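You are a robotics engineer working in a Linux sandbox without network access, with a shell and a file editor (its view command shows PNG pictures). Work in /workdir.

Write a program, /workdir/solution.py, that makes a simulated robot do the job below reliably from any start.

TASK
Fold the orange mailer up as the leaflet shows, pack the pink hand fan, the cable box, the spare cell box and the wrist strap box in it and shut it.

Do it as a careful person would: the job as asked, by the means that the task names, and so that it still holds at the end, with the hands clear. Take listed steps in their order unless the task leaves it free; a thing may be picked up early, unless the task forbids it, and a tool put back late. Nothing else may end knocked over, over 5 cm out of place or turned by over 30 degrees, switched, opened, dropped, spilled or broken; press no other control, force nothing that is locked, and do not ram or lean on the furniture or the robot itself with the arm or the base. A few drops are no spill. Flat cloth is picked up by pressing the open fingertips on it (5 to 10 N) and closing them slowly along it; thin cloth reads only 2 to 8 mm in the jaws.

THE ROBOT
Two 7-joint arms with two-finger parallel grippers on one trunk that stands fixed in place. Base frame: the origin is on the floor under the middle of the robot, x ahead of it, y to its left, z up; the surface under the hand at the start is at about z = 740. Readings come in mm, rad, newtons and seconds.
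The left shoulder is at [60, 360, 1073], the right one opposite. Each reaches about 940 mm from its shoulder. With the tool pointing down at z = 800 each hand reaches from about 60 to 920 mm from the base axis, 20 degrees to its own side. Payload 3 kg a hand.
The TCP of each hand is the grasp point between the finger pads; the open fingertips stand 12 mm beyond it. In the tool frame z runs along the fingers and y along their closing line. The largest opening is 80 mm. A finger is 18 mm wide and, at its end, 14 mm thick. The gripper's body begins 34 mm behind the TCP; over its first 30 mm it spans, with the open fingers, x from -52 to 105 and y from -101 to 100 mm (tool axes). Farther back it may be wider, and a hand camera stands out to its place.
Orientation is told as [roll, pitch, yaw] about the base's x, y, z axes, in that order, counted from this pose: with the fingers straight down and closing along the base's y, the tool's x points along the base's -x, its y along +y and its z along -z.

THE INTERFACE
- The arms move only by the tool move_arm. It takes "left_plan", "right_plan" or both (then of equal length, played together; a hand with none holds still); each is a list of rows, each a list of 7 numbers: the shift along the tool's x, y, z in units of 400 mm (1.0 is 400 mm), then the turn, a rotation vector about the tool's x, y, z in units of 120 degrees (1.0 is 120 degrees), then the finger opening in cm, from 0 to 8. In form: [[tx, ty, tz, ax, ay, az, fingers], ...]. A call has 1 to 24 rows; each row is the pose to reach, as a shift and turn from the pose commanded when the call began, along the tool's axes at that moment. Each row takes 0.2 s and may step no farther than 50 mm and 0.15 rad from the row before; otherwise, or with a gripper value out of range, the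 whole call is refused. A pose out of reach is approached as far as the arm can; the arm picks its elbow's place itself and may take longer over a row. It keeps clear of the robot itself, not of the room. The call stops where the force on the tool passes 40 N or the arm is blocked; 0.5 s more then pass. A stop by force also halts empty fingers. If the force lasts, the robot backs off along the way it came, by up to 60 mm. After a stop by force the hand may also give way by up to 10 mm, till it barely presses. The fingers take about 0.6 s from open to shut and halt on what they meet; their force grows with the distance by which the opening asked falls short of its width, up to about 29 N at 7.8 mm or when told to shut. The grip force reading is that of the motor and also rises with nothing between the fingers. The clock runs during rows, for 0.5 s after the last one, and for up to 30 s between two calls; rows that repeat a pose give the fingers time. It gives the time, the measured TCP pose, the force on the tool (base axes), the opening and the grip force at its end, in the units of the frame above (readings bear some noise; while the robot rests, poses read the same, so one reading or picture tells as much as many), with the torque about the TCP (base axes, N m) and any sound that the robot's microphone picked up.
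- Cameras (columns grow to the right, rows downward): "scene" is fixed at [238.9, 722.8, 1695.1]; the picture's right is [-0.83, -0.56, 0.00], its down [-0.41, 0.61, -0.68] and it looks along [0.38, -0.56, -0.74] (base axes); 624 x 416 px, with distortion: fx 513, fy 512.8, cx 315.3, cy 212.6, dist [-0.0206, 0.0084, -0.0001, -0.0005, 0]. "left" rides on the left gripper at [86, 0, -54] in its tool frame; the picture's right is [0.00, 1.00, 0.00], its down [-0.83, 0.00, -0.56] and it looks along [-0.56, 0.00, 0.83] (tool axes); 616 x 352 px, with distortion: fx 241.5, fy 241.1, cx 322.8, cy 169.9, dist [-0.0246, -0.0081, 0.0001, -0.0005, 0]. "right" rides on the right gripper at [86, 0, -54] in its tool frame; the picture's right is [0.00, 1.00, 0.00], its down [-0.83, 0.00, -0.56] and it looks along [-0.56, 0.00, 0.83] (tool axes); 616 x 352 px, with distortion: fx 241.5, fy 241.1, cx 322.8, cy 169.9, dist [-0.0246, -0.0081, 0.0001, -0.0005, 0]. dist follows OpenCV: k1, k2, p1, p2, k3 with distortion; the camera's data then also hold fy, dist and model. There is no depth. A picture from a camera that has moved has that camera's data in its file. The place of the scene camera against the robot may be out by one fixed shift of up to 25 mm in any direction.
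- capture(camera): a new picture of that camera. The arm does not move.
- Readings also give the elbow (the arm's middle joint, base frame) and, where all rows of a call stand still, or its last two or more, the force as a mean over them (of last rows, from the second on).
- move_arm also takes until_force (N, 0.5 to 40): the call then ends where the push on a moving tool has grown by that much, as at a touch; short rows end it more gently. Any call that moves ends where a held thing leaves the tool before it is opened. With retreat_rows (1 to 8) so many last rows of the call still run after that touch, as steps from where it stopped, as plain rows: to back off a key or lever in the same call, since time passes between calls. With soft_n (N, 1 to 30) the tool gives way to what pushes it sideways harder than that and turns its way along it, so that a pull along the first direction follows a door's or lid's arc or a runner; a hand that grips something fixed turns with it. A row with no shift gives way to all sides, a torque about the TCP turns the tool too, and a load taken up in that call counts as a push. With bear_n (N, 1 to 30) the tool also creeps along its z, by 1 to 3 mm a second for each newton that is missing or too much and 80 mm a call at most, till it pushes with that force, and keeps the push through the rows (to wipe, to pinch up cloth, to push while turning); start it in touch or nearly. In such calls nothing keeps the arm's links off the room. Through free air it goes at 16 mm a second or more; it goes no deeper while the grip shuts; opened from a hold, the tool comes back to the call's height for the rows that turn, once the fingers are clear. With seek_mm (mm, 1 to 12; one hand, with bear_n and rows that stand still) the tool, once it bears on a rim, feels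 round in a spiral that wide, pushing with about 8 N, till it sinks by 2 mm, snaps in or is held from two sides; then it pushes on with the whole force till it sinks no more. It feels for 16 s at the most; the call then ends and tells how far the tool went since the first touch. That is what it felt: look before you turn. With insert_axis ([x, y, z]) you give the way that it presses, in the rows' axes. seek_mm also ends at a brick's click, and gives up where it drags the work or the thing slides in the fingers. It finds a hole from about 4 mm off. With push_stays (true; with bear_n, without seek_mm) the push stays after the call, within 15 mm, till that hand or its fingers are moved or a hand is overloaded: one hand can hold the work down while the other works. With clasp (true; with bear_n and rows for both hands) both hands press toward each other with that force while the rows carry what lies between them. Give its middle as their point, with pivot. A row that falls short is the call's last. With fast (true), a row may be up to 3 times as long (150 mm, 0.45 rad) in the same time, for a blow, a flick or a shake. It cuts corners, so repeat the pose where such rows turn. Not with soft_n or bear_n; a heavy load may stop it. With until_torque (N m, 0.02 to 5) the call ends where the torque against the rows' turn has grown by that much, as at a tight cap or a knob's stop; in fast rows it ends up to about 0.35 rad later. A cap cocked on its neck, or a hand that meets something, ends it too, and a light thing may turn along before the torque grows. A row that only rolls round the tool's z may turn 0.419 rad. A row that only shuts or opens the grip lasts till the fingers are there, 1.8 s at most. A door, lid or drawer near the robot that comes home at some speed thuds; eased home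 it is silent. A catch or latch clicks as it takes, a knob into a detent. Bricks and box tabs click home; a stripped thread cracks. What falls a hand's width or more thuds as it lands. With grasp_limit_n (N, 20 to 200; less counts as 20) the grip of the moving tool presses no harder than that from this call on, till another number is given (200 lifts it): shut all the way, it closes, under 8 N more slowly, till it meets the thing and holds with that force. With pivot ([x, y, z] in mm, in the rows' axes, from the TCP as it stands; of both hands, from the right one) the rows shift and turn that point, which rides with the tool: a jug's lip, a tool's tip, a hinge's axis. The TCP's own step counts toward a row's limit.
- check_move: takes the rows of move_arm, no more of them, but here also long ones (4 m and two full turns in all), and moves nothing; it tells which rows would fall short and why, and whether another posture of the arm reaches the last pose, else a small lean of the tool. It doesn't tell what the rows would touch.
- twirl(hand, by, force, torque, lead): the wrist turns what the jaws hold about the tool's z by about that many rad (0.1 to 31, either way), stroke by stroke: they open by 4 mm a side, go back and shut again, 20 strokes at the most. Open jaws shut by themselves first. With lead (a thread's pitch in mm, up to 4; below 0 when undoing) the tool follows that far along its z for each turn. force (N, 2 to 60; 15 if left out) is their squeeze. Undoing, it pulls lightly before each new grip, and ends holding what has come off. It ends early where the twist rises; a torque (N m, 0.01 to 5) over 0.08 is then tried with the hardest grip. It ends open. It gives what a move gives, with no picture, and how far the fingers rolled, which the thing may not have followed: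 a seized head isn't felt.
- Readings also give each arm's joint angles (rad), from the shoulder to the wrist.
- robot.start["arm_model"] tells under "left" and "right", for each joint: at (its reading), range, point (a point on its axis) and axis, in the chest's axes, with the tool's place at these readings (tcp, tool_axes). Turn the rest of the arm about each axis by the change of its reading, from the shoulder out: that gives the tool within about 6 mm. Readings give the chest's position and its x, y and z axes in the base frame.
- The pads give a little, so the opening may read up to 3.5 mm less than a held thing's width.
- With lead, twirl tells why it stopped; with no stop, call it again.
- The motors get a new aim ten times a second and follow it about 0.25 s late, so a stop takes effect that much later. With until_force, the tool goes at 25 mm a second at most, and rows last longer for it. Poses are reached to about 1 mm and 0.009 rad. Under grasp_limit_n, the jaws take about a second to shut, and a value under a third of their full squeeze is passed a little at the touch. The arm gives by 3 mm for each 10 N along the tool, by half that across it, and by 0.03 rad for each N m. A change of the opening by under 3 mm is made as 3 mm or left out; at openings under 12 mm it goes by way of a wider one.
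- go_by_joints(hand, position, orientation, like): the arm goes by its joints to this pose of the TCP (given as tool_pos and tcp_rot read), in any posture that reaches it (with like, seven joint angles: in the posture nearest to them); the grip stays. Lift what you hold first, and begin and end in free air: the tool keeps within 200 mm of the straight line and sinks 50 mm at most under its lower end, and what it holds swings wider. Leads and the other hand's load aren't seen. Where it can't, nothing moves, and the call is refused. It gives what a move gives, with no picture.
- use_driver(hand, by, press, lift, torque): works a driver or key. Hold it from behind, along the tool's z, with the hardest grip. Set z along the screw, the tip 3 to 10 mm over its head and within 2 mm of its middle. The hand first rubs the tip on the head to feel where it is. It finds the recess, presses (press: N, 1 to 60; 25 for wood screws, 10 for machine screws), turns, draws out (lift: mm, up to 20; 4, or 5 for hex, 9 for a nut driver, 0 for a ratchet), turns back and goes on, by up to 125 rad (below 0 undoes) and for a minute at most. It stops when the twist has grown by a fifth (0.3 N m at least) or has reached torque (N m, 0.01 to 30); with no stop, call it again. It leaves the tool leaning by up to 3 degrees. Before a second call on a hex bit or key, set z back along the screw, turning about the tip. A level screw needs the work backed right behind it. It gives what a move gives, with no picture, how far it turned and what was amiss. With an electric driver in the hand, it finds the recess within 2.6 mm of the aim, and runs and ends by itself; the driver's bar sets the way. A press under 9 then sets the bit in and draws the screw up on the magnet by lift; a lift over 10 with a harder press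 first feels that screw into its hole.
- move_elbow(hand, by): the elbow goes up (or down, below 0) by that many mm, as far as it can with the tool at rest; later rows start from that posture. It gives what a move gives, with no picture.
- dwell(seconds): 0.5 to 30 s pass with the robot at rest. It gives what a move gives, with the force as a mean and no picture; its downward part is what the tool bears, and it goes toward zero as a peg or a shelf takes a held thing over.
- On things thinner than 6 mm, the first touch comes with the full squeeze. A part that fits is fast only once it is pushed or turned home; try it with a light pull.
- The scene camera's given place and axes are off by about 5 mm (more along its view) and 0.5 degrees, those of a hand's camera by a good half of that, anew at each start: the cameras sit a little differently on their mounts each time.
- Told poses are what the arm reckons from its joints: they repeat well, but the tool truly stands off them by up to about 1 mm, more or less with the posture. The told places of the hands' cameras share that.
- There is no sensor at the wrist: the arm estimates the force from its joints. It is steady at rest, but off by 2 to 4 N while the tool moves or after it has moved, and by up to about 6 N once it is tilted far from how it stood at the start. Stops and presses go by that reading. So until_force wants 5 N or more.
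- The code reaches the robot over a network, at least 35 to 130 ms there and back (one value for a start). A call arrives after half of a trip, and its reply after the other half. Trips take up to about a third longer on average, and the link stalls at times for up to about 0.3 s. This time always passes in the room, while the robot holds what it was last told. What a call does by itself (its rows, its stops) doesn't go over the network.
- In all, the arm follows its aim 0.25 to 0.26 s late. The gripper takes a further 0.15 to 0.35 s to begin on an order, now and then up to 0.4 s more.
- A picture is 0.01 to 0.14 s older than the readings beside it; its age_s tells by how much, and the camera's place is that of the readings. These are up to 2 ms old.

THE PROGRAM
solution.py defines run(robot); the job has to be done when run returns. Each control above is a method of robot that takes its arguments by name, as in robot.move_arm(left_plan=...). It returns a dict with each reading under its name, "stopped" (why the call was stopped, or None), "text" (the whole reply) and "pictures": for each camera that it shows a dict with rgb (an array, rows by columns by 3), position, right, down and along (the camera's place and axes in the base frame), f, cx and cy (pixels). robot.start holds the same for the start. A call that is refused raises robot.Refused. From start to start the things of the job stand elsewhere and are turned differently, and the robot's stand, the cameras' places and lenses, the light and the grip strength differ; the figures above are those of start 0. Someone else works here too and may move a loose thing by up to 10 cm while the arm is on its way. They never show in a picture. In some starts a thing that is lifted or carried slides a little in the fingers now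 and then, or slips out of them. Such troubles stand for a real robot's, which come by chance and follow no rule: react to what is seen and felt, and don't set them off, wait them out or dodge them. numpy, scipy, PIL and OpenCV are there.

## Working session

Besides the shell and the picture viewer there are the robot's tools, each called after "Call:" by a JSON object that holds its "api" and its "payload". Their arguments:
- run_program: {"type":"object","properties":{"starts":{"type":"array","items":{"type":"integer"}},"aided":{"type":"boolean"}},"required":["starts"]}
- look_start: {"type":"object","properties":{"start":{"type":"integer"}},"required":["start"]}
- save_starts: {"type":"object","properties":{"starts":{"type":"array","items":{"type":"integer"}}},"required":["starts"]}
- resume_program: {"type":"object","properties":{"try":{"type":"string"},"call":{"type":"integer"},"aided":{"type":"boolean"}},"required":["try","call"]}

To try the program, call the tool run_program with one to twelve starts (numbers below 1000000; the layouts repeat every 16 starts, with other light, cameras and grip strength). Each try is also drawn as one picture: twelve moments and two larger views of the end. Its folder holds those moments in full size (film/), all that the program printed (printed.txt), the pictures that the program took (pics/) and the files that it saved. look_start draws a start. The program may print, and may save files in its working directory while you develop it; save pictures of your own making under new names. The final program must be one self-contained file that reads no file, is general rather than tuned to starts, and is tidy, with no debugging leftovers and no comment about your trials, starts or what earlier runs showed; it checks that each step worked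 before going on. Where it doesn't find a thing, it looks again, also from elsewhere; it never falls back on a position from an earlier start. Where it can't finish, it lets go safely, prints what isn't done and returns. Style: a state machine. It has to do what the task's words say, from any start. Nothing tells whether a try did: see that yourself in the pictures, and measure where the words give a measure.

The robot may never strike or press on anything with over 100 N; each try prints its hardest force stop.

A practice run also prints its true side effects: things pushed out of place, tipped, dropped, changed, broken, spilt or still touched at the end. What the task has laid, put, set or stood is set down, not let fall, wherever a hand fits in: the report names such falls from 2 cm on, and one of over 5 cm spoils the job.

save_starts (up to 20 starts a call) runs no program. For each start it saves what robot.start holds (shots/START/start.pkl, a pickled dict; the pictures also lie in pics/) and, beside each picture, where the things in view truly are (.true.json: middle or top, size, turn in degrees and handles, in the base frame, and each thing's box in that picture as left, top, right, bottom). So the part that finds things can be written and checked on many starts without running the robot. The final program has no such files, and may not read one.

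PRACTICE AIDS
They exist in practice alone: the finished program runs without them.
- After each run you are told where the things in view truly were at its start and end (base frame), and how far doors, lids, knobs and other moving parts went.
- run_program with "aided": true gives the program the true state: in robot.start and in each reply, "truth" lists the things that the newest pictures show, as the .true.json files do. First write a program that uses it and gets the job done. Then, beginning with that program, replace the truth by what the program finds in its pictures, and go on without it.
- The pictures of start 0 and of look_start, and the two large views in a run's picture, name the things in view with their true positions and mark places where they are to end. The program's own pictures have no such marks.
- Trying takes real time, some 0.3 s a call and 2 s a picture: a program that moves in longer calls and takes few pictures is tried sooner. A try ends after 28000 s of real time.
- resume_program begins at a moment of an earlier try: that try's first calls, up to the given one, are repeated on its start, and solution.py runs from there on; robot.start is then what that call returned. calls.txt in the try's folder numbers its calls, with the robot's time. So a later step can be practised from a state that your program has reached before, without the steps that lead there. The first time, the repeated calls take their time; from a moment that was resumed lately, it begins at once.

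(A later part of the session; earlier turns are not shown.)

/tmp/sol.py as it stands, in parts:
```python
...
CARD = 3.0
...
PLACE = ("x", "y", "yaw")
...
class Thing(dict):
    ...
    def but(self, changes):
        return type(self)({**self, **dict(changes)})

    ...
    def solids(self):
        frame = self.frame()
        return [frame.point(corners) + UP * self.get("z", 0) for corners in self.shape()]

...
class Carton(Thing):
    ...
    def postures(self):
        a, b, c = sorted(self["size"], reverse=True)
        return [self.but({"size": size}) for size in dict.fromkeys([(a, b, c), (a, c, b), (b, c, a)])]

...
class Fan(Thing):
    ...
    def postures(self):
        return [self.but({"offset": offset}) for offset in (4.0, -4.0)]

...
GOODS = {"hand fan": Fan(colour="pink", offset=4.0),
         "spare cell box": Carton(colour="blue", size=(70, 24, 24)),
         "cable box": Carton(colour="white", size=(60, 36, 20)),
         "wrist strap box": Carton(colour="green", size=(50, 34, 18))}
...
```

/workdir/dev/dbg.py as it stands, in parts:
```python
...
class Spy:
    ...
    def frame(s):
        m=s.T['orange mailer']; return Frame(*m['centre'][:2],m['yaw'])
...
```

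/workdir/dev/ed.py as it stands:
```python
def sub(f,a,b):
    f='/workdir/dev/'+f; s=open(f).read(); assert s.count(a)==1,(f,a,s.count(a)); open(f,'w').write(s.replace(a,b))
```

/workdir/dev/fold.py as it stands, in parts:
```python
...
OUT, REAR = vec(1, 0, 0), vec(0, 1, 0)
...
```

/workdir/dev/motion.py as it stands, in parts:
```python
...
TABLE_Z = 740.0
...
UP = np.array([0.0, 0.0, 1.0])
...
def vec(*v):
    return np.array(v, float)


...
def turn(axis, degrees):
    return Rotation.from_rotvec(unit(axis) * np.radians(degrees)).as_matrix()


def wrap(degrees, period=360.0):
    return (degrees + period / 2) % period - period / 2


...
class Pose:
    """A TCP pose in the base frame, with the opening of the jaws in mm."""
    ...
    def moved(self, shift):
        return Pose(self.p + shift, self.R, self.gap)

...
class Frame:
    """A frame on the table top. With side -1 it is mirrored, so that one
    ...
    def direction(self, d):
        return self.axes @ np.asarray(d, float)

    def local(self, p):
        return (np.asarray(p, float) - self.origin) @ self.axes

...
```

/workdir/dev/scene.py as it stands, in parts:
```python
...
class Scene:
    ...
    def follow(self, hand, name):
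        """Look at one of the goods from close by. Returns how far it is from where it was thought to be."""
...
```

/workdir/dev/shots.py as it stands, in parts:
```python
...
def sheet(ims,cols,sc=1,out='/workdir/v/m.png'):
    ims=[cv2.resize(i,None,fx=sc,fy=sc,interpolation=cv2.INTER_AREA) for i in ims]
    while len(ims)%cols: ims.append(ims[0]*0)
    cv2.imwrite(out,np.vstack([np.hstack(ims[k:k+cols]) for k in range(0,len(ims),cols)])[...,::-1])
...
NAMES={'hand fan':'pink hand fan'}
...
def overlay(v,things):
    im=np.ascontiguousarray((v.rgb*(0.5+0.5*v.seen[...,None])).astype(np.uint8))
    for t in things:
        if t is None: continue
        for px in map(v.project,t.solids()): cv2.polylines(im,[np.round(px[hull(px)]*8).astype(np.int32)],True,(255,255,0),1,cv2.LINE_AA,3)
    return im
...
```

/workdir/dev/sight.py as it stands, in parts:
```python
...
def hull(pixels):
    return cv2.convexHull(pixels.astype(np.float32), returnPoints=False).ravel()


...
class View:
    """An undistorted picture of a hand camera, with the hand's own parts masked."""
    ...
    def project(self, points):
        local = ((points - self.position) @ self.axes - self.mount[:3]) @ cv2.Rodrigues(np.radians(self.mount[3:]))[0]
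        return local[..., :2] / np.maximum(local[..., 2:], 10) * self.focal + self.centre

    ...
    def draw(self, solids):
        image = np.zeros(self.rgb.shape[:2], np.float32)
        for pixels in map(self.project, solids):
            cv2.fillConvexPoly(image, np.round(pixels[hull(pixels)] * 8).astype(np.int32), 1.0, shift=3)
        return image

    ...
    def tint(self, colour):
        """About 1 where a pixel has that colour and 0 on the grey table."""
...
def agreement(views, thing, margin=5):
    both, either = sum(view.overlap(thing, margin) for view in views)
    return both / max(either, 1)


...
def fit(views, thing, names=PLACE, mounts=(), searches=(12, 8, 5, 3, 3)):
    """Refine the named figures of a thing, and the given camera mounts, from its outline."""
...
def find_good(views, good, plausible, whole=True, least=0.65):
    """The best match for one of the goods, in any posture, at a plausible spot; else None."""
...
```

```bash
cd /workdir; cat dev/sight.py; sed -n '/^class Carton/,$p' dev/model.py
```

```text
import cv2
from scipy import ndimage
from model import *
# ---------------------------------------------------------------- seeing

ANGLE_SPREAD = 20.0                          # how far a crease may be off its guess, degrees


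def hull(pixels):
    return cv2.convexHull(pixels.astype(np.float32), returnPoints=False).ravel()


def sample(image, pixels, outside=0.0, order=1):
    return ndimage.map_coordinates(image, [pixels[..., 1], pixels[..., 0]], order=order, cval=outside)


class View:
    """An undistorted picture of a hand camera, with the hand's own parts masked."""

    def __init__(self, picture, tool, mount):
        self.focal, self.centre = vec(picture["f"], picture["fy"]), vec(picture["cx"], picture["cy"])
        lens = np.vstack([np.column_stack([np.diag(self.focal), self.centre]), UP])
        rgb = cv2.undistort(np.ascontiguousarray(picture["rgb"]), lens, np.array(picture["dist"]))
        self.rgb = cv2.GaussianBlur(rgb.astype(np.float32), (0, 0), 0.7)
        self.position = np.array(picture["position"], float)
        self.axes = np.column_stack([picture[name] for name in ("right", "down", "along")])
        self.mount, self.tints = mount, {}
        half = tool.gap / 2
        finger = vec((half - 5, 17), (half + 20, 17), (half + 36, -34), (half - 12, -34))
        parts = [slab(finger * (s, 1), -14, 14)[:, [2, 0, 1]] for s in SIDES]
        parts.append(slab(rectangle(-25, 25, -150, 150), -50, -30))
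        self.seen = 1 - self.draw([part @ tool.R.T + tool.p for part in parts])

    def project(self, points):
        local = ((points - self.position) @ self.axes - self.mount[:3]) @ cv2.Rodrigues(np.radians(self.mount[3:]))[0]
        return local[..., :2] / np.maximum(local[..., 2:], 10) * self.focal + self.centre

    def on_plane(self, pixel, height):
        ray = self.axes @ np.r_[(pixel - self.centre) / self.focal, 1]
        return self.position + ray * (TABLE_Z + height - self.position[2]) / min(ray[2], -1e-3)

    def draw(self, solids):
        image = np.zeros(self.rgb.shape[:2], np.float32)
        for pixels in map(self.project, solids):
            cv2.fillConvexPoly(image, np.round(pixels[hull(pixels)] * 8).astype(np.int32), 1.0, shift=3)
        return image

    def ignore(self, things):
        self.seen = self.seen * (1 - self.draw([solid for thing in things for solid in thing.solids()]))
        return self

    def centred(self, thing, spot):
        """The thing, shifted so that the middle of its outline is seen at the spot."""
        rows, columns = np.nonzero(self.draw(thing.solids()) * self.seen)
        if not len(rows):
            return thing
        return thing.moved(spot - self.on_plane(vec(columns.mean(), rows.mean()), spot[2] - TABLE_Z))

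    def shows(self, thing):
        return sample(self.seen, self.project(np.vstack(thing.solids()))).min() > 0.5

    def tint(self, colour):
        """About 1 where a pixel has that colour and 0 on the grey table."""
        if colour not in self.tints:
            r, g, b = cv2.split(self.rgb)
            if colour == "pale":
                least = self.rgb.min(2)
                value = (least / (cv2.medianBlur(least.astype(np.uint8), 151) + 1.0) - 1) / 0.8 * (b > 0.85 * g)
            elif colour == "white":
                value = self.tint("pale") * (self.rgb.min(2) > 0.8 * self.rgb.max(2))
            else:
                more, less, grey, full, gate = {"orange": (r, g, -0.03, 0.29, b < 0.97 * g),
                                                "pink": (r, g, -0.04, 0.18, b > 0.92 * g),
                                                "blue": (b, r, 0.05, 0.27, b > g),
                                                "green": (g, r, 0.03, 0.23, g > b)}[colour]
                value = ((more - less) / (more + less + 40) - grey) / (full - grey) * gate
            self.tints[colour] = np.clip(value, 0, 1).astype(np.float32)
        return self.tints[colour]

    def strength(self, colour):
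        """Like tint, but print and gloss count as part of the goods."""
        return self.tint(colour) if colour in ("orange", "white") else np.maximum(self.tint(colour), self.tint("pale"))

    def overlap(self, thing, margin=5):
        """Pixels where the thing is expected and its colour is seen, and where either is."""
        expected = self.draw(thing.solids())
        found = (self.strength(thing["colour"]) > 0.5) * cv2.dilate(expected, np.ones((2 * margin + 1,) * 2))
        return vec((expected * found * self.seen).sum(), (np.maximum(expected, found) * self.seen).sum())

    def match_outline(self, thing, search):
        """Pair points on the thing's expected outline with the edges of its colour nearby.
        Returns a function from the thing's corners to the weighted misses in pixels."""
        solids = thing.solids()
        corners = np.vstack(solids)
        ends, start = [], 0
        for pixels in map(self.project, solids):
            ring = hull(pixels)
            for i, j in zip(ring, np.roll(ring, -1)):
                count = min(int(np.linalg.norm(pixels[j] - pixels[i]) / 4), 40)
                ends += [(start + i, start + j, (k + 0.5) / count) for k in range(count)]
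            start += len(pixels)
        i, j, t = np.array(ends).reshape(-1, 3).T
        i, j, t = i.astype(int), j.astype(int), t[:, None]
        along = self.project(corners[j]) - self.project(corners[i])
        outward = along[:, ::-1] * (1, -1) / np.linalg.norm(along, axis=1, keepdims=True)
        expected = self.project(corners[i] * (1 - t) + corners[j] * t)
        steps = np.arange(-search - 1, search + 2)
        lines = expected[:, None] + steps[:, None] * outward[:, None]
        level = sample(self.strength(thing["colour"]), lines) - 0.5
        falls = (level[:, :-1] > 0) & (level[:, 1:] <= 0)
        offsets = np.where(falls, steps[:-1] + level[:, :-1] / np.maximum(-np.diff(level), 1e-6), np.inf)
        offset = offsets[np.arange(len(i)), np.abs(offsets).argmin(1)]
        use = (np.isfinite(offset) & (sample(self.seen, lines).min(1) > 0.9)
               & (sample(self.draw(solids), expected + 3 * outward) < 0.1))
        # Upright faces are often too dark to tell, so edges on the table count less.
        weight = np.where(np.minimum(corners[i, 2], corners[j, 2]) > TABLE_Z + 1, 1.0, 0.4)
        i, j, t, outward, weight = i[use], j[use], t[use], outward[use], weight[use]
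        edge = expected[use] + offset[use, None] * outward
        return lambda c: weight * ((self.project(c[i] * (1 - t) + c[j] * t) - edge) * outward).sum(1)


def agreement(views, thing, margin=5):
    both, either = sum(view.overlap(thing, margin) for view in views)
    return both / max(either, 1)


def cover(views, thing):
    """The pixels of its colour that the thing would explain, less the others that it would hide."""
    return sum((view.draw(thing.solids()) * view.seen * np.sign(view.strength(thing["colour"]) - 0.5)).sum() for view in views)


def fit(views, thing, names=PLACE, mounts=(), searches=(12, 8, 5, 3, 3)):
    """Refine the named figures of a thing, and the given camera mounts, from its outline."""
    spread = np.r_[np.full(len(names), ANGLE_SPREAD), np.tile([3, 3, 3, 0.4, 0.4, 0.4], len(mounts))]
    guess = np.r_[[thing[name] for name in names], np.zeros(6 * len(mounts))]

    def adopt(values):
        for mount, part in zip(mounts, values[len(names):].reshape(-1, 6)):
            mount[:] = part
        return thing.but(zip(names, values))

    def misses(values):
        corners = np.vstack(adopt(values).solids())
        return np.concatenate([match(corners) for match in matches])

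    values = guess.copy()
    for search in searches:
        matches = [view.match_outline(adopt(values), search) for view in views]
        miss = misses(values)
        slope = np.column_stack([misses(values + step) - miss for step in 0.01 * np.eye(len(values))]) / 0.01
        change = np.zeros(len(values))
        for _ in range(4):
            weighted = slope.T / (1 + ((miss + slope @ change) / (search / 4)) ** 2)
            change = np.linalg.solve(weighted @ slope + np.diag(spread ** -2),
                                     (guess - values) / spread ** 2 - weighted @ miss)
        values += change
    return adopt(values)


def search_place(views, mailer, radius, spin):
    """The place near the mailer's last one at which most of it falls on orange pixels."""
    points = np.array([0.85 * c + 0.15 * corners.mean(0) for corners in mailer.shape() for c in corners[len(corners) // 2:]])
    steps = np.arange(-radius, radius + 1, 14.0)
    shifts = np.stack(np.meshgrid(steps, steps, [0.0]), -1).reshape(-1, 1, 3)
    images = [cv2.blur(view.strength("orange") - 0.5, (7, 7)) * view.seen for view in views]
    found = []
    for yaw in mailer["yaw"] + np.arange(-spin, spin + 1, 5.0):
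        placed = mailer.but({"yaw": yaw}).frame().point(points) + shifts
        score = sum(sample(image, view.project(placed), order=0).sum(1) for view, image in zip(views, images))
        dx, dy, _ = shifts[score.argmax(), 0]
        found.append(mailer.but(zip(PLACE, (mailer["x"] + dx, mailer["y"] + dy, yaw))))
    return max(found, key=lambda candidate: agreement(views, candidate, 30))


def find_good(views, good, plausible, whole=True, least=0.65):
    """The best match for one of the goods, in any posture, at a plausible spot; else None."""
    found = []
    size = np.ptp(np.vstack(good.postures()[0].shape()), axis=0)
    for view in views:
        blobs = (view.tint(good["colour"]) * view.seen > 0.5).astype(np.uint8)
        blobs = cv2.morphologyEx(blobs, cv2.MORPH_OPEN, np.ones((3, 3)))
        _, _, stats, middles = cv2.connectedComponentsWithStats(cv2.morphologyEx(blobs, cv2.MORPH_CLOSE, np.ones((5, 5))))
        for area, middle in zip(stats[1:, cv2.CC_STAT_AREA], middles[1:]):
            spot = view.on_plane(middle, size[2] / 2)
            scale = view.focal[0] / ((spot - view.position) @ view.axes[:, 2])
            if not (0.2 < area / (size[0] * size[1] * scale ** 2) < 3.5 and plausible(spot)):
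                continue
            for rank, posture in enumerate(good.postures()):
                turned = [view.centred(posture.but(zip(PLACE, (*spot[:2], yaw))), spot) for yaw in range(0, good.period, 20)]
                best = fit([view], max(turned, key=lambda t: view.overlap(t, 0)[0]), searches=(int(25 * scale) + 3, 6, 3))
                best = fit(views, best, searches=(4, 3))
                scores = sorted((agreement([v], best, round(8 * scale)) for v in views if v.shows(best) or not whole),
                                reverse=True)
                if scores and scores[0] > least and plausible(best.frame().origin):
                    found.append((sum(scores[:2]) * (0.96 if rank else 1) * (1 if view.shows(best) else 0.85), best))
    return max(found, key=lambda pair: pair[0], default=(0, None))[1]


class Ground:
    """A map of the table: its front edge and the distance to the nearest foreign thing."""

    CELL, CORNER, SHAPE = 5.0, vec(150, -750), (200, 300)

    def __init__(self, views, things):
        cells = np.stack(np.indices(self.SHAPE), -1) * self.CELL + self.CORNER
        points = np.dstack([cells, np.full(self.SHAPE, TABLE_Z)])
        middle = np.abs(cells - (570, -50)).max(2, where=[True, False], initial=0) < 150
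        bare, other = np.zeros((2, *self.SHAPE), bool)
        for view in views:
            hidden = cv2.dilate(view.draw([solid for thing in things for solid in thing.solids()]), np.ones((9, 9)))
            pixels = view.project(points)
            seen = sample(view.seen * (1 - hidden), pixels) > 0.9
            r, g, b = (np.log(sample(cv2.blur(c, (3, 3)), pixels) + 5) for c in cv2.split(view.rgb))
            shade = np.dstack([r - g, b - g, g])
            off = shade - np.median(shade[seen & middle & (np.abs(cells[..., 1]) < 480)], 0)
            grey = np.linalg.norm(off / (0.1, 0.07, 0.55), axis=2) < 1
            bare |= seen & grey
            other |= seen & ~grey
        bare = ndimage.binary_opening(bare, iterations=2)
        parts, _ = ndimage.label(bare)
        bare = np.isin(parts, parts[middle & bare])
        first = bare.argmax(0)
        sighted = bare.any(0) & other[first - 2, np.arange(self.SHAPE[1])]
        self.edge = self.CORNER[0] + self.CELL * np.median(first[sighted])
        past_edge = cells[..., 0] > self.edge + 20
        self.span = cells[0, (bare & past_edge & (cells[..., 0] < self.edge + 400)).sum(0) > 8, 1][[0, -1]]
        on_table = past_edge & (cells[..., 1] > self.span[0] + 15) & (cells[..., 1] < self.span[1] - 15)
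        taken = ndimage.binary_opening(other & ~bare & on_table, iterations=2)
        self.covered = ndimage.binary_closing(taken, iterations=3)
        taken = np.maximum.accumulate(taken, 0)          # what is behind a thing is not known
        rim = cells[taken & ~ndimage.binary_erosion(taken, border_value=1)][::2]
        self.obstacles = np.column_stack([rim, np.full(len(rim), TABLE_Z + 150)])
        self.distance = ndimage.distance_transform_edt(~taken) * self.CELL

    def bears(self, point):
        return self.edge - 10 < point[0] < 920 and self.span[0] - 10 < point[1] < self.span[1] + 10

    def look_up(self, grid, points):
        return sample(grid, ((np.atleast_2d(points)[:, :2] - self.CORNER) / self.CELL)[:, ::-1], order=0)

    def is_covered(self, point):
        return self.look_up(self.covered, point)[0]

    def is_free(self, points, room):
        """Whether all points lie on the table with that much room around them."""
        x, y, _ = points.T
        return (x.min() > self.edge + room and self.span[0] + room / 2 < y.min() and y.max() < self.span[1] - room / 2
                and self.look_up(self.distance, points).min() > room)


def refit_mailer(views, mailer, loose):
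    """The mailer's place and crease angles; the loose creases may be off by any amount."""
    mailer = fit(views, mailer, searches=(12, 8))
    for name in loose:
        likely = mailer[name]
        mailer = max((mailer.but({name: angle}) for angle in (likely, *range(1, 122, 12))),
                     key=lambda m: cover(views, m) * (1 - abs(m[name] - likely) / 20000))
    mailer = fit(views, mailer, (*PLACE, *(name for name in PANELS if mailer[name])), searches=(8, 5, 3, 3))
    return mailer.but({"lid": max(mailer["lid"], -5)})


def locate_mailer(views, mailer, expected):
    """The mailer after a piece of work; expected holds the angles that the work should have left."""
    fits = [refit_mailer(views, mailer.but(expected), expected)]
    if agreement(views, fits[0], 30) < 0.93:
        bent = [name for name in PANELS if mailer[name] or name in expected]
        guesses = mailer, search_place(views, mailer, 126, 40), search_place(views, mailer.but(expected), 126, 40)
        fits += [refit_mailer(views, guess, bent) for guess in guesses]
    return max(fits, key=lambda candidate: cover(views, candidate) * (1 if candidate is fits[0] else 0.99))
class Carton(Thing):
    """A small box; its size is given as it lies: length, width, height."""

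    period = 180

    def shape(self):
        length, width, height = self["size"]
        return [slab(rectangle(-length / 2, length / 2, -width / 2, width / 2), 0, height)]

    def postures(self):
        a, b, c = sorted(self["size"], reverse=True)
        return [self.but({"size": size}) for size in dict.fromkeys([(a, b, c), (a, c, b), (b, c, a)])]

    def grips(self):
        """The jaws stop just under the width, since the cartons are soft."""
        length, width, height = self["size"]
        return [Grip(vec(0, 0, max(7.5, height - 36)), vec(*camera, 0), span, span - 3, span == width)
                for camera, span in (((1, 0), width), ((-1, 0), width), ((0, 1), length), ((0, -1), length))]


class Fan(Thing):
    """The fan lies on the rim of its head and the end of its handle, the head toward X."""

    period = 360

    def shape(self):
        ring = [(cosd(a), sind(a)) for a in range(0, 360, 20)]
        head = slab([(59 + 27.5 * c, 27.5 + 27.5 * s) for c, s in ring], -27.5, 27.5)
        handle = slab([(-86, 6), (-80, 0), (30, 8), (27, 47), (-82, 40), (-87, 34)], -10.7, 10.7)
        return [head[:, [0, 2, 1]], handle[:, [0, 2, 1]] + vec(0, self["offset"], 0)]

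    def postures(self):
        return [self.but({"offset": offset}) for offset in (4.0, -4.0)]

    def grips(self):
        return [Grip(vec(-15, self["offset"], 31), vec(camera, 0, 0), 21.5, 0, camera < 0) for camera in SIDES]


GOODS = {"hand fan": Fan(colour="pink", offset=4.0),
         "spare cell box": Carton(colour="blue", size=(70, 24, 24)),
         "cable box": Carton(colour="white", size=(60, 36, 20)),
         "wrist strap box": Carton(colour="green", size=(50, 34, 18))}
```

```bash
cd /workdir; python - <<'E'
import glob,json
for s in (133,2003):
    out=[]
    for f in sorted(glob.glob(f'runs/081_start{s}/pics/*right.json'),key=lambda f:int(f.split('/')[-1].split('_')[0])):
        j=json.load(open(f)); p=j['position']
        if p[2]<925 and p[1]<-250: out.append((f.split('/')[-1][:-11],[int(v) for v in p]))
    print(s,out)
print(j)
E
```

```text
133 [('045', [403, -437, 903]), ('047', [404, -437, 850]), ('262', [493, -382, 906]), ('409', [313, -370, 903]), ('411', [313, -372, 849]), ('437', [406, -467, 903]), ('439', [404, -465, 849]), ('479', [406, -465, 904]), ('481', [406, -464, 849]), ('522', [407, -465, 904]), ('524', [405, -465, 849]), ('563', [406, -464, 903]), ('565', [404, -464, 850]), ('604', [406, -463, 904]), ('606', [404, -464, 850]), ('646', [406, -465, 903]), ('648', [404, -464, 850]), ('686', [406, -465, 904]), ('689', [405, -465, 849]), ('727', [406, -465, 903]), ('729', [404, -464, 849]), ('768', [406, -464, 904]), ('770', [404, -465, 850]), ('809', [406, -465, 904]), ('811', [405, -465, 849]), ('851', [406, -464, 903]), ('853', [404, -464, 849]), ('893', [405, -464, 903]), ('895', [405, -464, 849])]
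2003 [('125', [330, -274, 903]), ('127', [331, -273, 849]), ('262', [497, -401, 906]), ('419', [448, -483, 903]), ('421', [448, -484, 850]), ('448', [303, -325, 903]), ('450', [304, -322, 849]), ('489', [303, -322, 903]), ('491', [304, -322, 849]), ('530', [304, -322, 903]), ('532', [303, -322, 850]), ('571', [303, -322, 903]), ('573', [303, -322, 849]), ('614', [303, -323, 903]), ('616', [303, -321, 849]), ('655', [304, -322, 903]), ('657', [303, -322, 850]), ('696', [303, -324, 904]), ('698', [303, -322, 849]), ('738', [304, -322, 904]), ('740', [304, -322, 850]), ('779', [304, -322, 903]), ('781', [304, -322, 849]), ('821', [304, -322, 903]), ('823', [304, -321, 850]), ('862', [303, -322, 903]), ('864', [303, -322, 850]), ('902', [304, -322, 903]), ('904', [304, -321, 849])]
{'position': [519.0, -421.5, 1041.8], 'right': [-1.0, -0.0006, -0.0013], 'down': [-0.0014, 0.6534, 0.757], 'along': [0.0004, 0.757, -0.6534], 'f': 241.5, 'cx': 322.8, 'cy': 169.9, 'fy': 241.1, 'dist': [-0.0246, -0.0081, 0.0001, -0.0005, 0], 'model': 'radial', 'age_s': 0.033}
```

```bash
cd /workdir/dev; cat > t13.py <<'E'
import sys,json,cv2,numpy as np
from sight import *
def load(run,name,gap):
    f=f'/workdir/runs/{run}/pics/{name}'; j=json.load(open(f+'.json')); j['rgb']=cv2.imread(f+'.png')[...,::-1]
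    C=np.column_stack([j[n] for n in('right','down','along')]); T=np.array([[0,1,0],[-.829,0,-.559],[-.559,0,.829]]).T
    R=C@T.T; p=np.array(j['position'])-R@vec(86,0,-54)
    return View(j,Pose(p,R,gap),np.zeros(6))
if __name__=='__main__':
  rows=[]
  for run,names,pl in (('081_start133',('437_right','439_right'),(493,-457,6)),('081_start2003',('448_right','450_right'),(391,-333,174))):
    for n in names:
        v=load(run,n,64); g=GOODS['cable box'].but(zip(PLACE,pl)); f=fit([v],g,searches=(8,5,3,3))
        print(run,n,'true',round(agreement([v],g,10),2),'fit',[round(f[k],1) for k in PLACE],round(agreement([v],f,10),2))
        im=v.rgb[...,::-1].astype(np.uint8).copy(); t=cv2.cvtColor((v.tint('white')*255).astype(np.uint8),cv2.COLOR_GRAY2BGR)
        px=v.project(f.solids()[0]); cv2.polylines(t,[px[hull(px)].astype(np.int32)],True,(0,0,255))
        c=v.project(vec(pl[0],pl[1],760)).astype(int); print('  box',v.rgb[c[1]-12,c[0]-16],'table',v.rgb[c[1]-60,c[0]])
        rows.append(np.hstack([im[80:,170:480],t[80:,170:480]]))
  cv2.imwrite('/workdir/v/m.png',np.vstack([np.hstack(rows[:2]),np.hstack(rows[2:])]))
E
python t13.py; cat t10.py t11.py t12.py shots.py
```

```text
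081_start133 437_right true 0.75 fit [np.float64(496.1), np.float64(-458.5), np.float64(5.7)] 0.88
  box [150.79082 142.28952 141.25891] table [70.729416 72.886955 71.68295 ]
081_start133 439_right true 0.43 fit [np.float64(493.2), np.float64(-458.8), np.float64(6.2)] 0.46
  box [216.94237 206.36133 202.85509] table [83.774124 81.32776  80.82143 ]
081_start2003 448_right true 0.69 fit [np.float64(392.2), np.float64(-336.2), np.float64(173.9)] 0.83
  box [238.95636 225.37735 226.18697] table [100.63515 100.87111 101.89411]
081_start2003 450_right true 0.54 fit [np.float64(392.3), np.float64(-336.5), np.float64(173.9)] 0.66
  box [164.94633 156.40562 158.90797] table [130.60435 125.0932  125.68911]
from shots import *
from job import *
import sys,time
from multiprocessing import Pool
def one(run):
    P=views(run,lambda p:p['n']<=9); M={h:np.zeros(6) for h in HANDS}
    sc=Scene(None); sc.mounts=M; sc.wide_views=lambda:[View(p,Pose(*p['tool']),M[p['cam']]) for p in P]; T=P[-1]['T']; t0=time.process_time()
    try: sc.survey()
    except StepFailed as e: return f'{run} {e}'
    o=f"{run} {time.process_time()-t0:.0f}s edge {sc.ground.edge} {sc.ground.span}"
    if not T: return o+str(len(sc.goods))
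    t=true_mailer(T); o+=f" e {sc.mailer['x']-t['x']:.0f},{sc.mailer['y']-t['y']:.0f},{wrap(sc.mailer['yaw']-t['yaw']):.0f}"
    for n in GOODS:
        g=sc.goods.get(n); t=T[NAMES.get(n,n)]; o+=f" {n[:4]}"+(f"{np.hypot(g['x']-t['centre'][0],g['y']-t['centre'][1]):.0f}/{wrap(g['yaw']-t['yaw'],g.period):.0f}" if g else 'MISS')
    return o
if __name__=='__main__':
    cv2.setNumThreads(1)
    runs=sorted(r.split('/')[-1] for a in sys.argv[1:] for r in glob.glob(f'/workdir/runs/{a}*'))
    for o in map(one,runs): print(o,flush=True)
"offline test of Scene.track's fit: t11.py run [state prefix]"
from shots import *
from job import *
from dbg import short
import sys,time
def groups(run,pred=lambda p:True):
    G=[]
    for p in views(run,lambda p:p['expected'] is not None and pred(p)):
        if G and p['n']-G[-1][-1]['n']<9 and p['mailer']==G[-1][-1]['mailer']: G[-1].append(p)
        else: G.append([p])
    return G
def truth(g):
    t=true_mailer(g[-1]['T']); fresh=set().union(*[p['fresh'] for p in g])
    return t,fresh
def packed(g):
    t,_=truth(g); out=[]
    for n in GOODS:
        q=g[-1]['T'].get(NAMES.get(n,n))
        if q and (np.abs(t.frame().local(q['centre'])[:2])<(105,68)).all(): out.append(GOODS[n].but(dict(x=q['centre'][0],y=q['centre'][1],yaw=q['yaw'],z=3)))
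    return out
def report(g,m,V):
    t,fresh=truth(g)
    return (f"{g[0]['run'][-7:]} {g[0]['n']} {g[0]['state']} A{agreement(V,m,30):.2f}/{agreement(V,t,30):.2f} e{m['x']-t['x']:.1f},{m['y']-t['y']:.1f},{wrap(m['yaw']-t['yaw']):.1f} "
       +' '.join(f"{short(TN[k])}={m[k]:.0f}/{t[k]:.0f}" for k in TN if abs(m[k]-t[k])>10 and 'orange mailer '+TN[k] in fresh))
if __name__=='__main__':
    cv2.setNumThreads(1)
    for run in sys.argv[1].split(','):
        for g in groups(run,lambda p:len(sys.argv)<3 or p['state'].startswith(tuple(sys.argv[2].split(',')))):
            V=[p['v'].ignore(packed(g)) for p in g]; t0=time.process_time()
            m=locate_mailer(V,g[0]['M'],g[0]['expected'])
            print(report(g,m,V),f'{time.process_time()-t0:.1f}s',flush=True)
"confirm stats"
import sys
from shots import *
import job
from collections import defaultdict
ims=[];S=defaultdict(list)
for run in sys.argv[1:]:
  for p in views(run+'*',lambda p:p['tag']=='confirm'):
    st=max(f for f in glob.glob(f"/workdir/runs/{p['run']}/state*.pkl") if int(f[-7:-4])<=p['n']); v=[p['v'].ignore(pickle.load(open(st,'rb'))['scene']['packed'].values())];M=p['M']; f=fit(v,M); sh=np.linalg.norm(f.frame().origin-M.frame().origin); a=agreement(v,M,30)
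    t=true_mailer(p['T']); e=np.linalg.norm(t.frame().origin-M.frame().origin)
    S[p['state'].split('(')[0]].append((sh,a,agreement(v,f,30)))
    if (sh>6 or a<0.8) and not (p['run']=='072_start64' and p['n']>480):
        print(p['run'],p['n'],p['state'],'shift %.1f agree %.2f -> %.2f err %.1f'%(sh,a,agreement(v,f,30),e))
        if len(ims)<8 and not(p['run'].endswith('94') and p['n']>60): ims+=[overlay(v[0],[M]),overlay(v[0],[f])]
for k,v in S.items(): v=np.array(v); print(k,len(v),'shift',np.percentile(v[:,0],[50,90,100]).round(1),'agree',np.percentile(v[:,1],[50,10,0]).round(2))
if ims: sheet(ims,2)
import pickle,glob,cv2,numpy as np
def shots(run):
    A=pickle.load(open(f'/workdir/runs/{run}/aims.pkl','rb')); out=[]
    for f in sorted(glob.glob(f'/workdir/runs/{run}/shot*.pkl')):
        p=pickle.load(open(f,'rb')); p['n']=int(f[-7:-4]); p['aim']=A[max(k for k in A if k<=p['n'])]; out.append(p)
    return out
def sheet(ims,cols,sc=1,out='/workdir/v/m.png'):
    ims=[cv2.resize(i,None,fx=sc,fy=sc,interpolation=cv2.INTER_AREA) for i in ims]
    while len(ims)%cols: ims.append(ims[0]*0)
    cv2.imwrite(out,np.vstack([np.hstack(ims[k:k+cols]) for k in range(0,len(ims),cols)])[...,::-1])
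from sight import *
NAMES={'hand fan':'pink hand fan'}
TN={'front':'front wall','back':'back wall','lid':'lid','tuck':'tuck flap'}
for s,w in ((1,'right'),(-1,'left')):
    TN.update({('front ear',s):w+' front ear',('back ear',s):w+' back ear',('wing',s):w+' lid wing',('outer',s):w+' outer wall',('rim',s):w+' wall top',('inner',s):w+' inner wall'})
def true_mailer(T):
    m=T['orange mailer']; M=Mailer({n:0.0 for n in PANELS},colour='orange',x=m['centre'][0],y=m['centre'][1],yaw=m['yaw'])
    for k,n in TN.items():
        if 'orange mailer '+n in T: M[k]=T['orange mailer '+n]['now']
    return M
def fine_mailer(T):
    "pose from all flat panel centres"
    M=true_mailer(T); loc={'front':(0,-106.5),'back':(0,106.5),'lid':(0,211.35)}
    for s in SIDES: loc.update({('outer',s):(s*150.8,0),('rim',s):(s*191.7,0),('inner',s):(s*232.2,0)})
    A=[(0,0)];B=[T['orange mailer']['centre'][:2]]
    for k,v in loc.items():
        if 'orange mailer '+TN[k] in T: A.append(v); B.append(T['orange mailer '+TN[k]]['centre'][:2])
    A=np.array(A)@[1,1j]; B=np.array(B)@[1,1j]; r=((B-B.mean())*np.conj(A-A.mean())).sum(); r/=abs(r); t=B.mean()-r*A.mean()
    return M.but(dict(x=t.real,y=t.imag,yaw=np.degrees(np.angle(r))))
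def view(p,mounts):
    h=p['cam']; return View(p,Pose(*p['aim'][h]),mounts[h])
def overlay(v,things):
    im=np.ascontiguousarray((v.rgb*(0.5+0.5*v.seen[...,None])).astype(np.uint8))
    for t in things:
        if t is None: continue
        for px in map(v.project,t.solids()): cv2.polylines(im,[np.round(px[hull(px)]*8).astype(np.int32)],True,(255,255,0),1,cv2.LINE_AA,3)
    return im
def views(run,pred=lambda p:True):
    out=[]
    for f in sorted(glob.glob(f'/workdir/runs/{run}/view*.pkl')):
        p=pickle.load(open(f,'rb')); p['n']=int(f.split('view')[-1][:-4]); p['run']=f.split('/')[-2]
        if pred(p): p['rgb']=cv2.imdecode(p['png'],1); p['v']=View(p,Pose(*p['tool']),p['mount']); p['M']=Mailer(p['mailer']); out.append(p)
    return out
```

View /workdir/v/m.png

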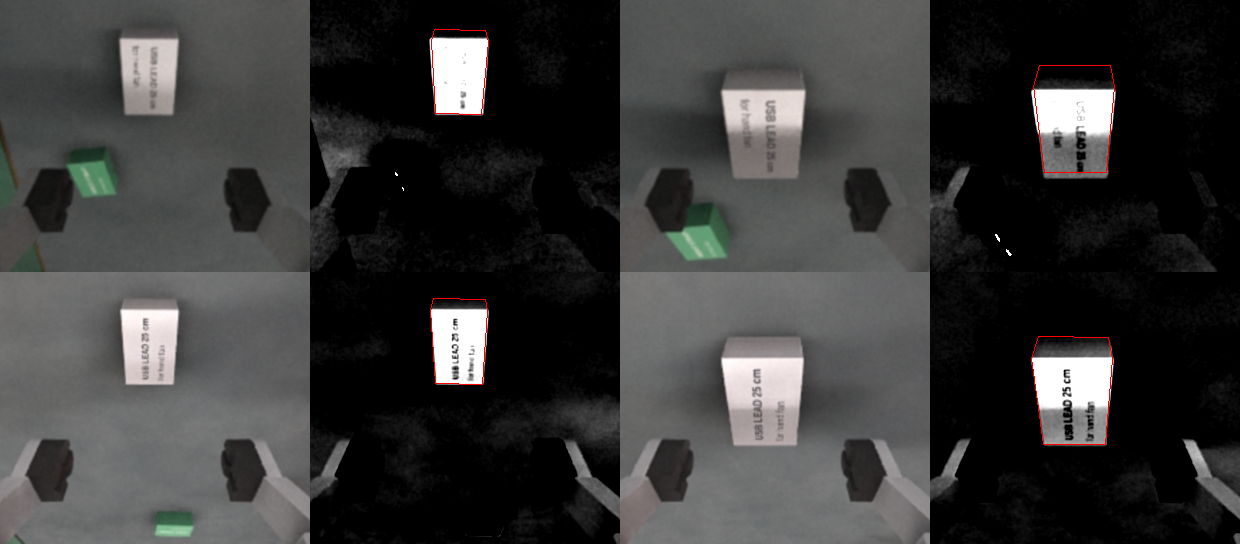

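```bash
cd /workdir/dev; nproc; cat > t14.py <<'E'
"collect the close looks of the aided runs"
from shots import *
import job
D=[]
for d in sorted(glob.glob('/workdir/runs/07*')+glob.glob('/workdir/runs/06[5-9]*')):
    for f in sorted(glob.glob(d+'/view*.pkl')):
        p=pickle.load(open(f,'rb'))
        if p.get('tag')=='follow':
            p['run']=d.split('/')[-1]; p['n']=int(f.split('view')[-1][:-4]); D.append(p)
pickle.dump(D,open('/tmp/follow.pkl','wb')); print(len(D),len({p['run'].split('start')[1] for p in D}))
E
python t14.py; cat > t15.py <<'E'
"margins of the close look"
from shots import *
import job,sys
from collections import defaultdict
S=defaultdict(list); low=[]
for p in pickle.load(open('/tmp/follow.pkl','rb')):
    name=p['state'].split('(')[1][:-1]
    if len(sys.argv)>1 and not name.startswith(sys.argv[1]): continue
    if NAMES.get(name,name) not in p.get('fresh',()): continue
    p['rgb']=cv2.imdecode(p['png'],1); tool=Pose(*p['tool']); v=View(p,tool,p['mount']); t=p['T'][NAMES.get(name,name)]
    if t.get('tilt',0)>20 or np.linalg.norm(tool.p[:2]-t['centre'][:2])>30: continue
    g=GOODS[name].but(zip(PLACE,(*t['centre'][:2],t['yaw']))); f=max((fit([v],q.moved(vec(2,-2,0)),searches=(8,5,3,3)) for q in (g.postures() if 'fan' in name else [g])),key=lambda q:agreement([v],q,10)); a=agreement([v],f,10)
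    e=g.frame().local(f.frame().origin); hi=tool.p[2]-TABLE_Z-(31 if 'fan' in name else 0)>80
    neg=max(agreement([v],fit([v],g.moved(g.frame().direction(d)),searches=(8,5,3,3)),10) for d in ((45,0,0),(-45,0,0),(0,35,0)))
    S[name,hi].append((a,e[0],e[1],wrap(f['yaw']-g['yaw']),neg)); low.append((a,p['run'],p['n'],name,overlay(v,[f])[80:,170:480]))
for k,v in sorted(S.items()):
    v=np.array(v); print(k[0][:5],'hi' if k[1] else 'lo',len(v),'agree',np.percentile(v[:,0],[0,5,50]).round(2),'neg',np.percentile(v[:,4],[50,100]).round(2),'err mean',v[:,1:4].mean(0).round(1),'max',np.abs(v[:,1:4]).max(0).round(1))
low.sort(key=lambda t:t[0]); print([(round(t[0],2),*t[1:3]) for t in low[:8]]); sheet([t[4] for t in low[:8]],4)
E
time python t15.py
```

```text
2
413 37
cable lo 45 agree [0.69 0.74 0.84] neg [0.64 0.77] err mean [-0.4 -0.3  0. ] max [3.9 2.  0.7]
cable hi 46 agree [0.82 0.84 0.87] neg [0.67 0.74] err mean [-0.3 -0.3  0. ] max [2.6 1.9 0.6]
hand  lo 71 agree [0.73 0.84 0.9 ] neg [0.82 0.92] err mean [ 2.5 -0.1 -0.6] max [7.4 4.  4. ]
hand  hi 71 agree [0.84 0.86 0.9 ] neg [0.78 0.9 ] err mean [ 2.3 -0.2 -0.4] max [5.4 2.6 1.5]
spare lo 46 agree [0.74 0.89 0.96] neg [0.81 0.96] err mean [-0.1 -0.1 -0.3] max [3.9 2.8 7.8]
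spare hi 47 agree [0.88 0.91 0.96] neg [0.81 0.96] err mean [-0.1 -0.1 -0.1] max [2.8 2.7 0.8]
wrist lo 41 agree [0.75 0.81 0.91] neg [0.47 0.73] err mean [-0.  -0.  -0.2] max [2.5 1.9 3.2]
wrist hi 43 agree [0.77 0.82 0.93] neg [0.43 0.7 ] err mean [ 0.1  0.  -0.1] max [2.4 2.6 0.9]
[(np.float64(0.69), '072_start64', 366), (np.float64(0.72), '079_start117', 398), (np.float64(0.73), '076_start87', 92), (np.float64(0.74), '077_start98', 356), (np.float64(0.74), '076_start93', 396), (np.float64(0.75), '077_start109', 399), (np.float64(0.75), '072_start79', 396), (np.float64(0.75), '072_start64', 395)]
real	0m27.815s
user	0m27.304s
sys	0m1.264s
```

```bash
cd /workdir/dev; cp sight.py old/sight_081.py; cp scene.py old/scene_081.py; (time python t10.py 076 077 079 > /tmp/t10_old.txt) 2>&1 | grep real; python - <<'E'
from ed import sub
sub('sight.py','''            if colour == "pale":
                least = self.rgb.min(2)
                value = (least / (cv2.medianBlur(least.astype(np.uint8), 151) + 1.0) - 1) / 0.8 * (b > 0.85 * g)
            elif colour == "white":
                value = self.tint("pale") * (self.rgb.min(2) > 0.8 * self.rgb.max(2))
''','''            if colour == "pale":
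                least = self.rgb.min(2)
                value = (least / (cv2.medianBlur(least.astype(np.uint8), 151) + 1.0) - 1) / 0.8 * (b > 0.85 * g)
            elif colour == "white":          # print is filled in, and less brightness will do in the shade
                value = self.tint("pale") * (self.rgb.min(2) > 0.8 * self.rgb.max(2))
                value = cv2.morphologyEx(value, cv2.MORPH_CLOSE, np.ones((7, 7)))
                value /= np.maximum(cv2.dilate(value, np.ones((5, 5))), 0.7)
''')
E
python t15.py cable; python t13.py | grep true; python t10.py 076 077 079 > /tmp/t10_new.txt; paste <(awk '{print $1,$(NF-1)}' /tmp/t10_old.txt) <(awk '{print $(NF-1)}' /tmp/t10_new.txt) | tr '\n\t' '; '
```

```text
real	4m39.617s
cable lo 45 agree [0.75 0.77 0.89] neg [0.7  0.82] err mean [-0.5 -0.4  0. ] max [3.8 2.  0.8]
cable hi 46 agree [0.82 0.85 0.89] neg [0.67 0.74] err mean [-0.3 -0.3  0. ] max [2.8 1.9 0.6]
[(np.float64(0.75), '079_start117', 398), (np.float64(0.76), '072_start64', 366), (np.float64(0.76), '077_start105', 469), (np.float64(0.77), '077_start104', 420), (np.float64(0.77), '072_start79', 396), (np.float64(0.78), '077_start107', 389), (np.float64(0.79), '072_start73', 350), (np.float64(0.79), '076_start93', 396)]
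081_start133 437_right true 0.75 fit [np.float64(496.1), np.float64(-458.5), np.float64(5.7)] 0.89
081_start133 439_right true 0.63 fit [np.float64(497.3), np.float64(-458.7), np.float64(5.4)] 0.77
081_start2003 448_right true 0.72 fit [np.float64(392.2), np.float64(-336.2), np.float64(173.9)] 0.86
081_start2003 450_right true 0.66 fit [np.float64(392.8), np.float64(-336.5), np.float64(173.9)] 0.81
076_start80 cabl2/-0 cabl2/-0;076_start81 cabl2/1 cabl2/-2;076_start83 cabl1/-0 cabl1/0;076_start85 cabl0/-0 cabl0/-0;076_start86 cabl1/-0 cabl1/-0;076_start87 cabl1/-0 cabl1/-0;076_start91 cabl2/-0 cabl2/-0;076_start92 cabl2/-1 cabl2/-1;076_start93 cabl2/1 cabl2/0;076_start94 cabl3/0 cabl3/0;077_start100 cabl0/0 cabl0/0;077_start104 cabl1/-0 cabl0/0;077_start105 cabl2/1 cabl2/1;077_start106 cabl1/2 cabl0/1;077_start107 cabl1/-0 cabl1/-0;077_start108 cabl2/-0 cabl2/-0;077_start109 cabl1/0 cabl1/-0;077_start94 cabl4/0 cabl4/0;077_start95 cabl4/-0 cabl4/-1;077_start98 cabl4/-0 cabl4/-0;079_start110 cabl1/0 cabl1/0;079_start111 cabl1/0 cabl1/0;079_start112 cabl3/0 cabl3/0;079_start113 cabl1/1 cabl1/1;079_start114 cabl2/-1 cabl2/-1;079_start115 cabl2/-0 cabl2/-0;079_start116 cabl1/0 cabl1/0;079_start117 cabl1/0 cabl1/-0;079_start118 cabl3/0 cabl3/0;079_start119 cabl1/-1 cabl1/-1;
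```

View /workdir/v/m.png

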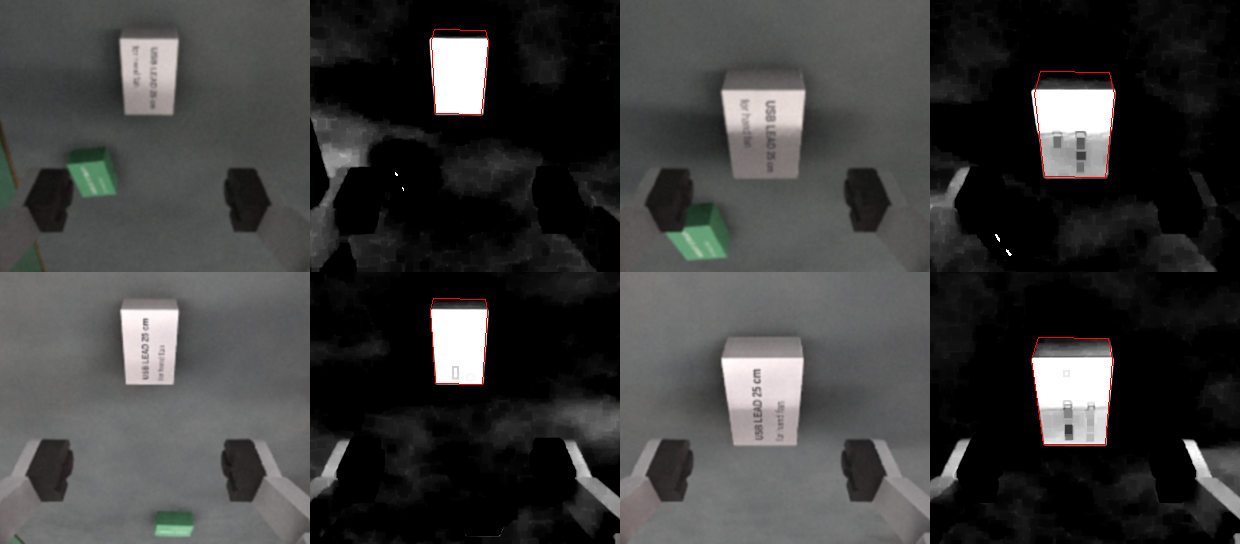

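```bash
cd /workdir/dev; cat > t16.py <<'E'
"margins of the last look inside"
import glob
from t13 import *
from fold import upright,OUT
from shots import sheet,overlay
from collections import defaultdict
S=defaultdict(list); low=[]; gate=[]
for d in sorted(glob.glob('/workdir/runs/0[789]*')+glob.glob('/workdir/runs/06[6-9]*')):
    fs=[]
    for f in sorted(glob.glob(d+'/pics/*right.json'),key=lambda f:int(f.split('/')[-1].split('_')[0])):
        j=json.load(open(f)); p=j['position']; a=j['along']
        if abs(p[2]-946)<4 and abs(a[2]+0.83)<0.02 and abs(a[0])<0.15 and abs(p[1])<230: fs.append(f)
    if len(fs)<4 or d.endswith(('081_start133','081_start2003')): continue
    run=d.split('/')[-1]; v=load(run,fs[-1].split('/')[-1][:-5],80)
    yaw=np.degrees(np.arctan2(-v.axes[1,2],-v.axes[0,2])); o=v.position-turn(UP,yaw)@vec(101,-50,0); frame=Frame(o[0],o[1],yaw)
    for name in GOODS:
        g=find_good([v],GOODS[name].but({'z':CARD}),lambda p:(np.abs(frame.local(p)[:2])<(105,68)).all(),whole=False,least=0.1)
        a=agreement([v],g,9) if g else 0; S[name].append((a,*(frame.local(g.frame().origin)[:2] if g else (0,0)))); low.append((a,run,name,overlay(v,[g])[10:300,190:500]))
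        if g and 'cable' in name:
            m=v.draw([g.solids()[0][4:]])>0; gate.append((round(float(np.median(v.rgb.min(2)[m]/v.rgb.max(2)[m])),3),run))
for k,v in S.items(): v=np.array(v); print(k,len(v),np.percentile(v[:,0],[0,5,50]).round(2),v[:,1:].min(0).round(),v[:,1:].max(0).round())
print(sorted(gate)[:6],sorted(gate)[len(gate)//2])
low.sort(key=lambda t:t[0]); print([(round(float(t[0]),2),*t[1:3]) for t in low[:8]]); sheet([t[3] for t in low[:8]],4)
E
time python t16.py
```

```text
hand fan 61 [0.89 0.9  0.92] [-12.  22.] [ 8. 34.]
spare cell box 61 [0.45 0.5  0.62] [-86. -27.] [-62. -16.]
cable box 61 [0.72 0.75 0.79] [-29. -31.] [-11. -18.]
wrist strap box 61 [0.35 0.68 0.79] [ 40. -34.] [ 56. -21.]
[(0.824, '077_start98'), (0.875, '081_start131'), (0.878, '077_start108'), (0.886, '072_start64'), (0.901, '081_start1002'), (0.902, '081_start134')] (0.948, '079_start118')
[(0.35, '077_start98', 'wrist strap box'), (0.45, '077_start98', 'spare cell box'), (0.48, '072_start79', 'spare cell box'), (0.49, '077_start107', 'spare cell box'), (0.5, '072_start64', 'spare cell box'), (0.51, '080_start128', 'spare cell box'), (0.51, '081_start1002', 'spare cell box'), (0.52, '072_start66', 'spare cell box')]
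real	0m26.944s
user	0m21.010s
sys	0m1.058s
```

View /workdir/v/m.png

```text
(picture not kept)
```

```bash
cd /workdir/dev; cat > t17.py <<'E'
"table colour per camera"
import glob,cv2,json,numpy as np
R=[]
for d in sorted(glob.glob('/workdir/runs/07[2679]*')+glob.glob('/workdir/runs/08*')):
    o=[]
    for h in('left','right'):
        fs=sorted(glob.glob(d+f'/pics/*{h}.png'),key=lambda f:int(f.split('/')[-1].split('_')[0]))
        c=[]
        for f in fs[:4]+fs[-2:]:
            im=cv2.blur(cv2.imread(f)[...,::-1].astype(np.float32),(5,5))[:200].reshape(-1,3)
            m=(im.min(1)>0.65*im.max(1))&(im[:,1]>50)&(im.max(1)<240); c.append(np.r_[np.median(im[m]/im[m][:,1:2],0)[[0,2]],np.median(im[m][:,1])])
        c=np.array(c); R.append((*c[:3].mean(0),*c[:,:2].std(0),int(d.split('start')[1]),h=='right'))
R=np.array(R); np.set_printoptions(suppress=True,precision=3,linewidth=150)
print('pct r/g b/g g sd sd',np.percentile(R[:,:5],[0,5,50,95,100],axis=0),sep='\n')
print(R[R[:,5]==98]); print(R[R[:,5]==133])
for l in range(16): print(l,R[R[:,5]%16==l][:,:3].mean(0),R[R[:,5]%16==l][:,:3].std(0))
E
python t17.py
```

```text
pct r/g b/g g sd sd
[[  0.857   0.922  72.667   0.002   0.001]
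 [  0.898   0.951  83.947   0.002   0.001]
 [  0.949   1.014  96.18    0.005   0.003]
 [  0.997   1.071 115.555   0.027   0.035]
 [  1.029   1.123 122.28    0.087   0.063]]
[[ 0.98   0.995 95.987  0.027  0.025 98.     0.   ]
 [ 1.028  0.922 91.773  0.005  0.033 98.     1.   ]]
[[  1.02    0.979  99.733   0.005   0.002 133.      0.   ]
 [  0.976   0.982  92.36    0.007   0.003 133.      1.   ]]
0 [ 0.962  0.993 95.868] [0.029 0.029 6.734]
1 [ 0.921  1.039 93.002] [ 0.016  0.018 15.791]
2 [ 0.958  1.005 98.443] [0.043 0.039 9.458]
3 [ 0.951  1.031 99.912] [ 0.043  0.033 10.057]
4 [ 0.962  1.009 92.68 ] [0.023 0.018 5.738]
5 [ 0.947  1.028 92.595] [0.035 0.03  6.837]
6 [ 0.935  1.041 98.084] [ 0.024  0.063 10.148]
7 [ 0.948  1.034 98.278] [0.022 0.03  9.69 ]
8 [ 0.941  1.018 93.422] [0.028 0.02  8.52 ]
9 [ 0.941  0.987 91.742] [0.026 0.024 6.734]
10 [  0.942   0.999 107.673] [ 0.02   0.038 12.834]
11 [ 0.963  0.997 97.647] [0.019 0.033 6.986]
12 [ 0.966  0.977 99.267] [0.025 0.022 9.036]
13 [  0.931   1.019 102.519] [ 0.028  0.017 10.101]
14 [  0.953   1.022 101.073] [0.033 0.028 7.931]
15 [ 0.945  1.003 93.76 ] [0.023 0.026 8.585]
```

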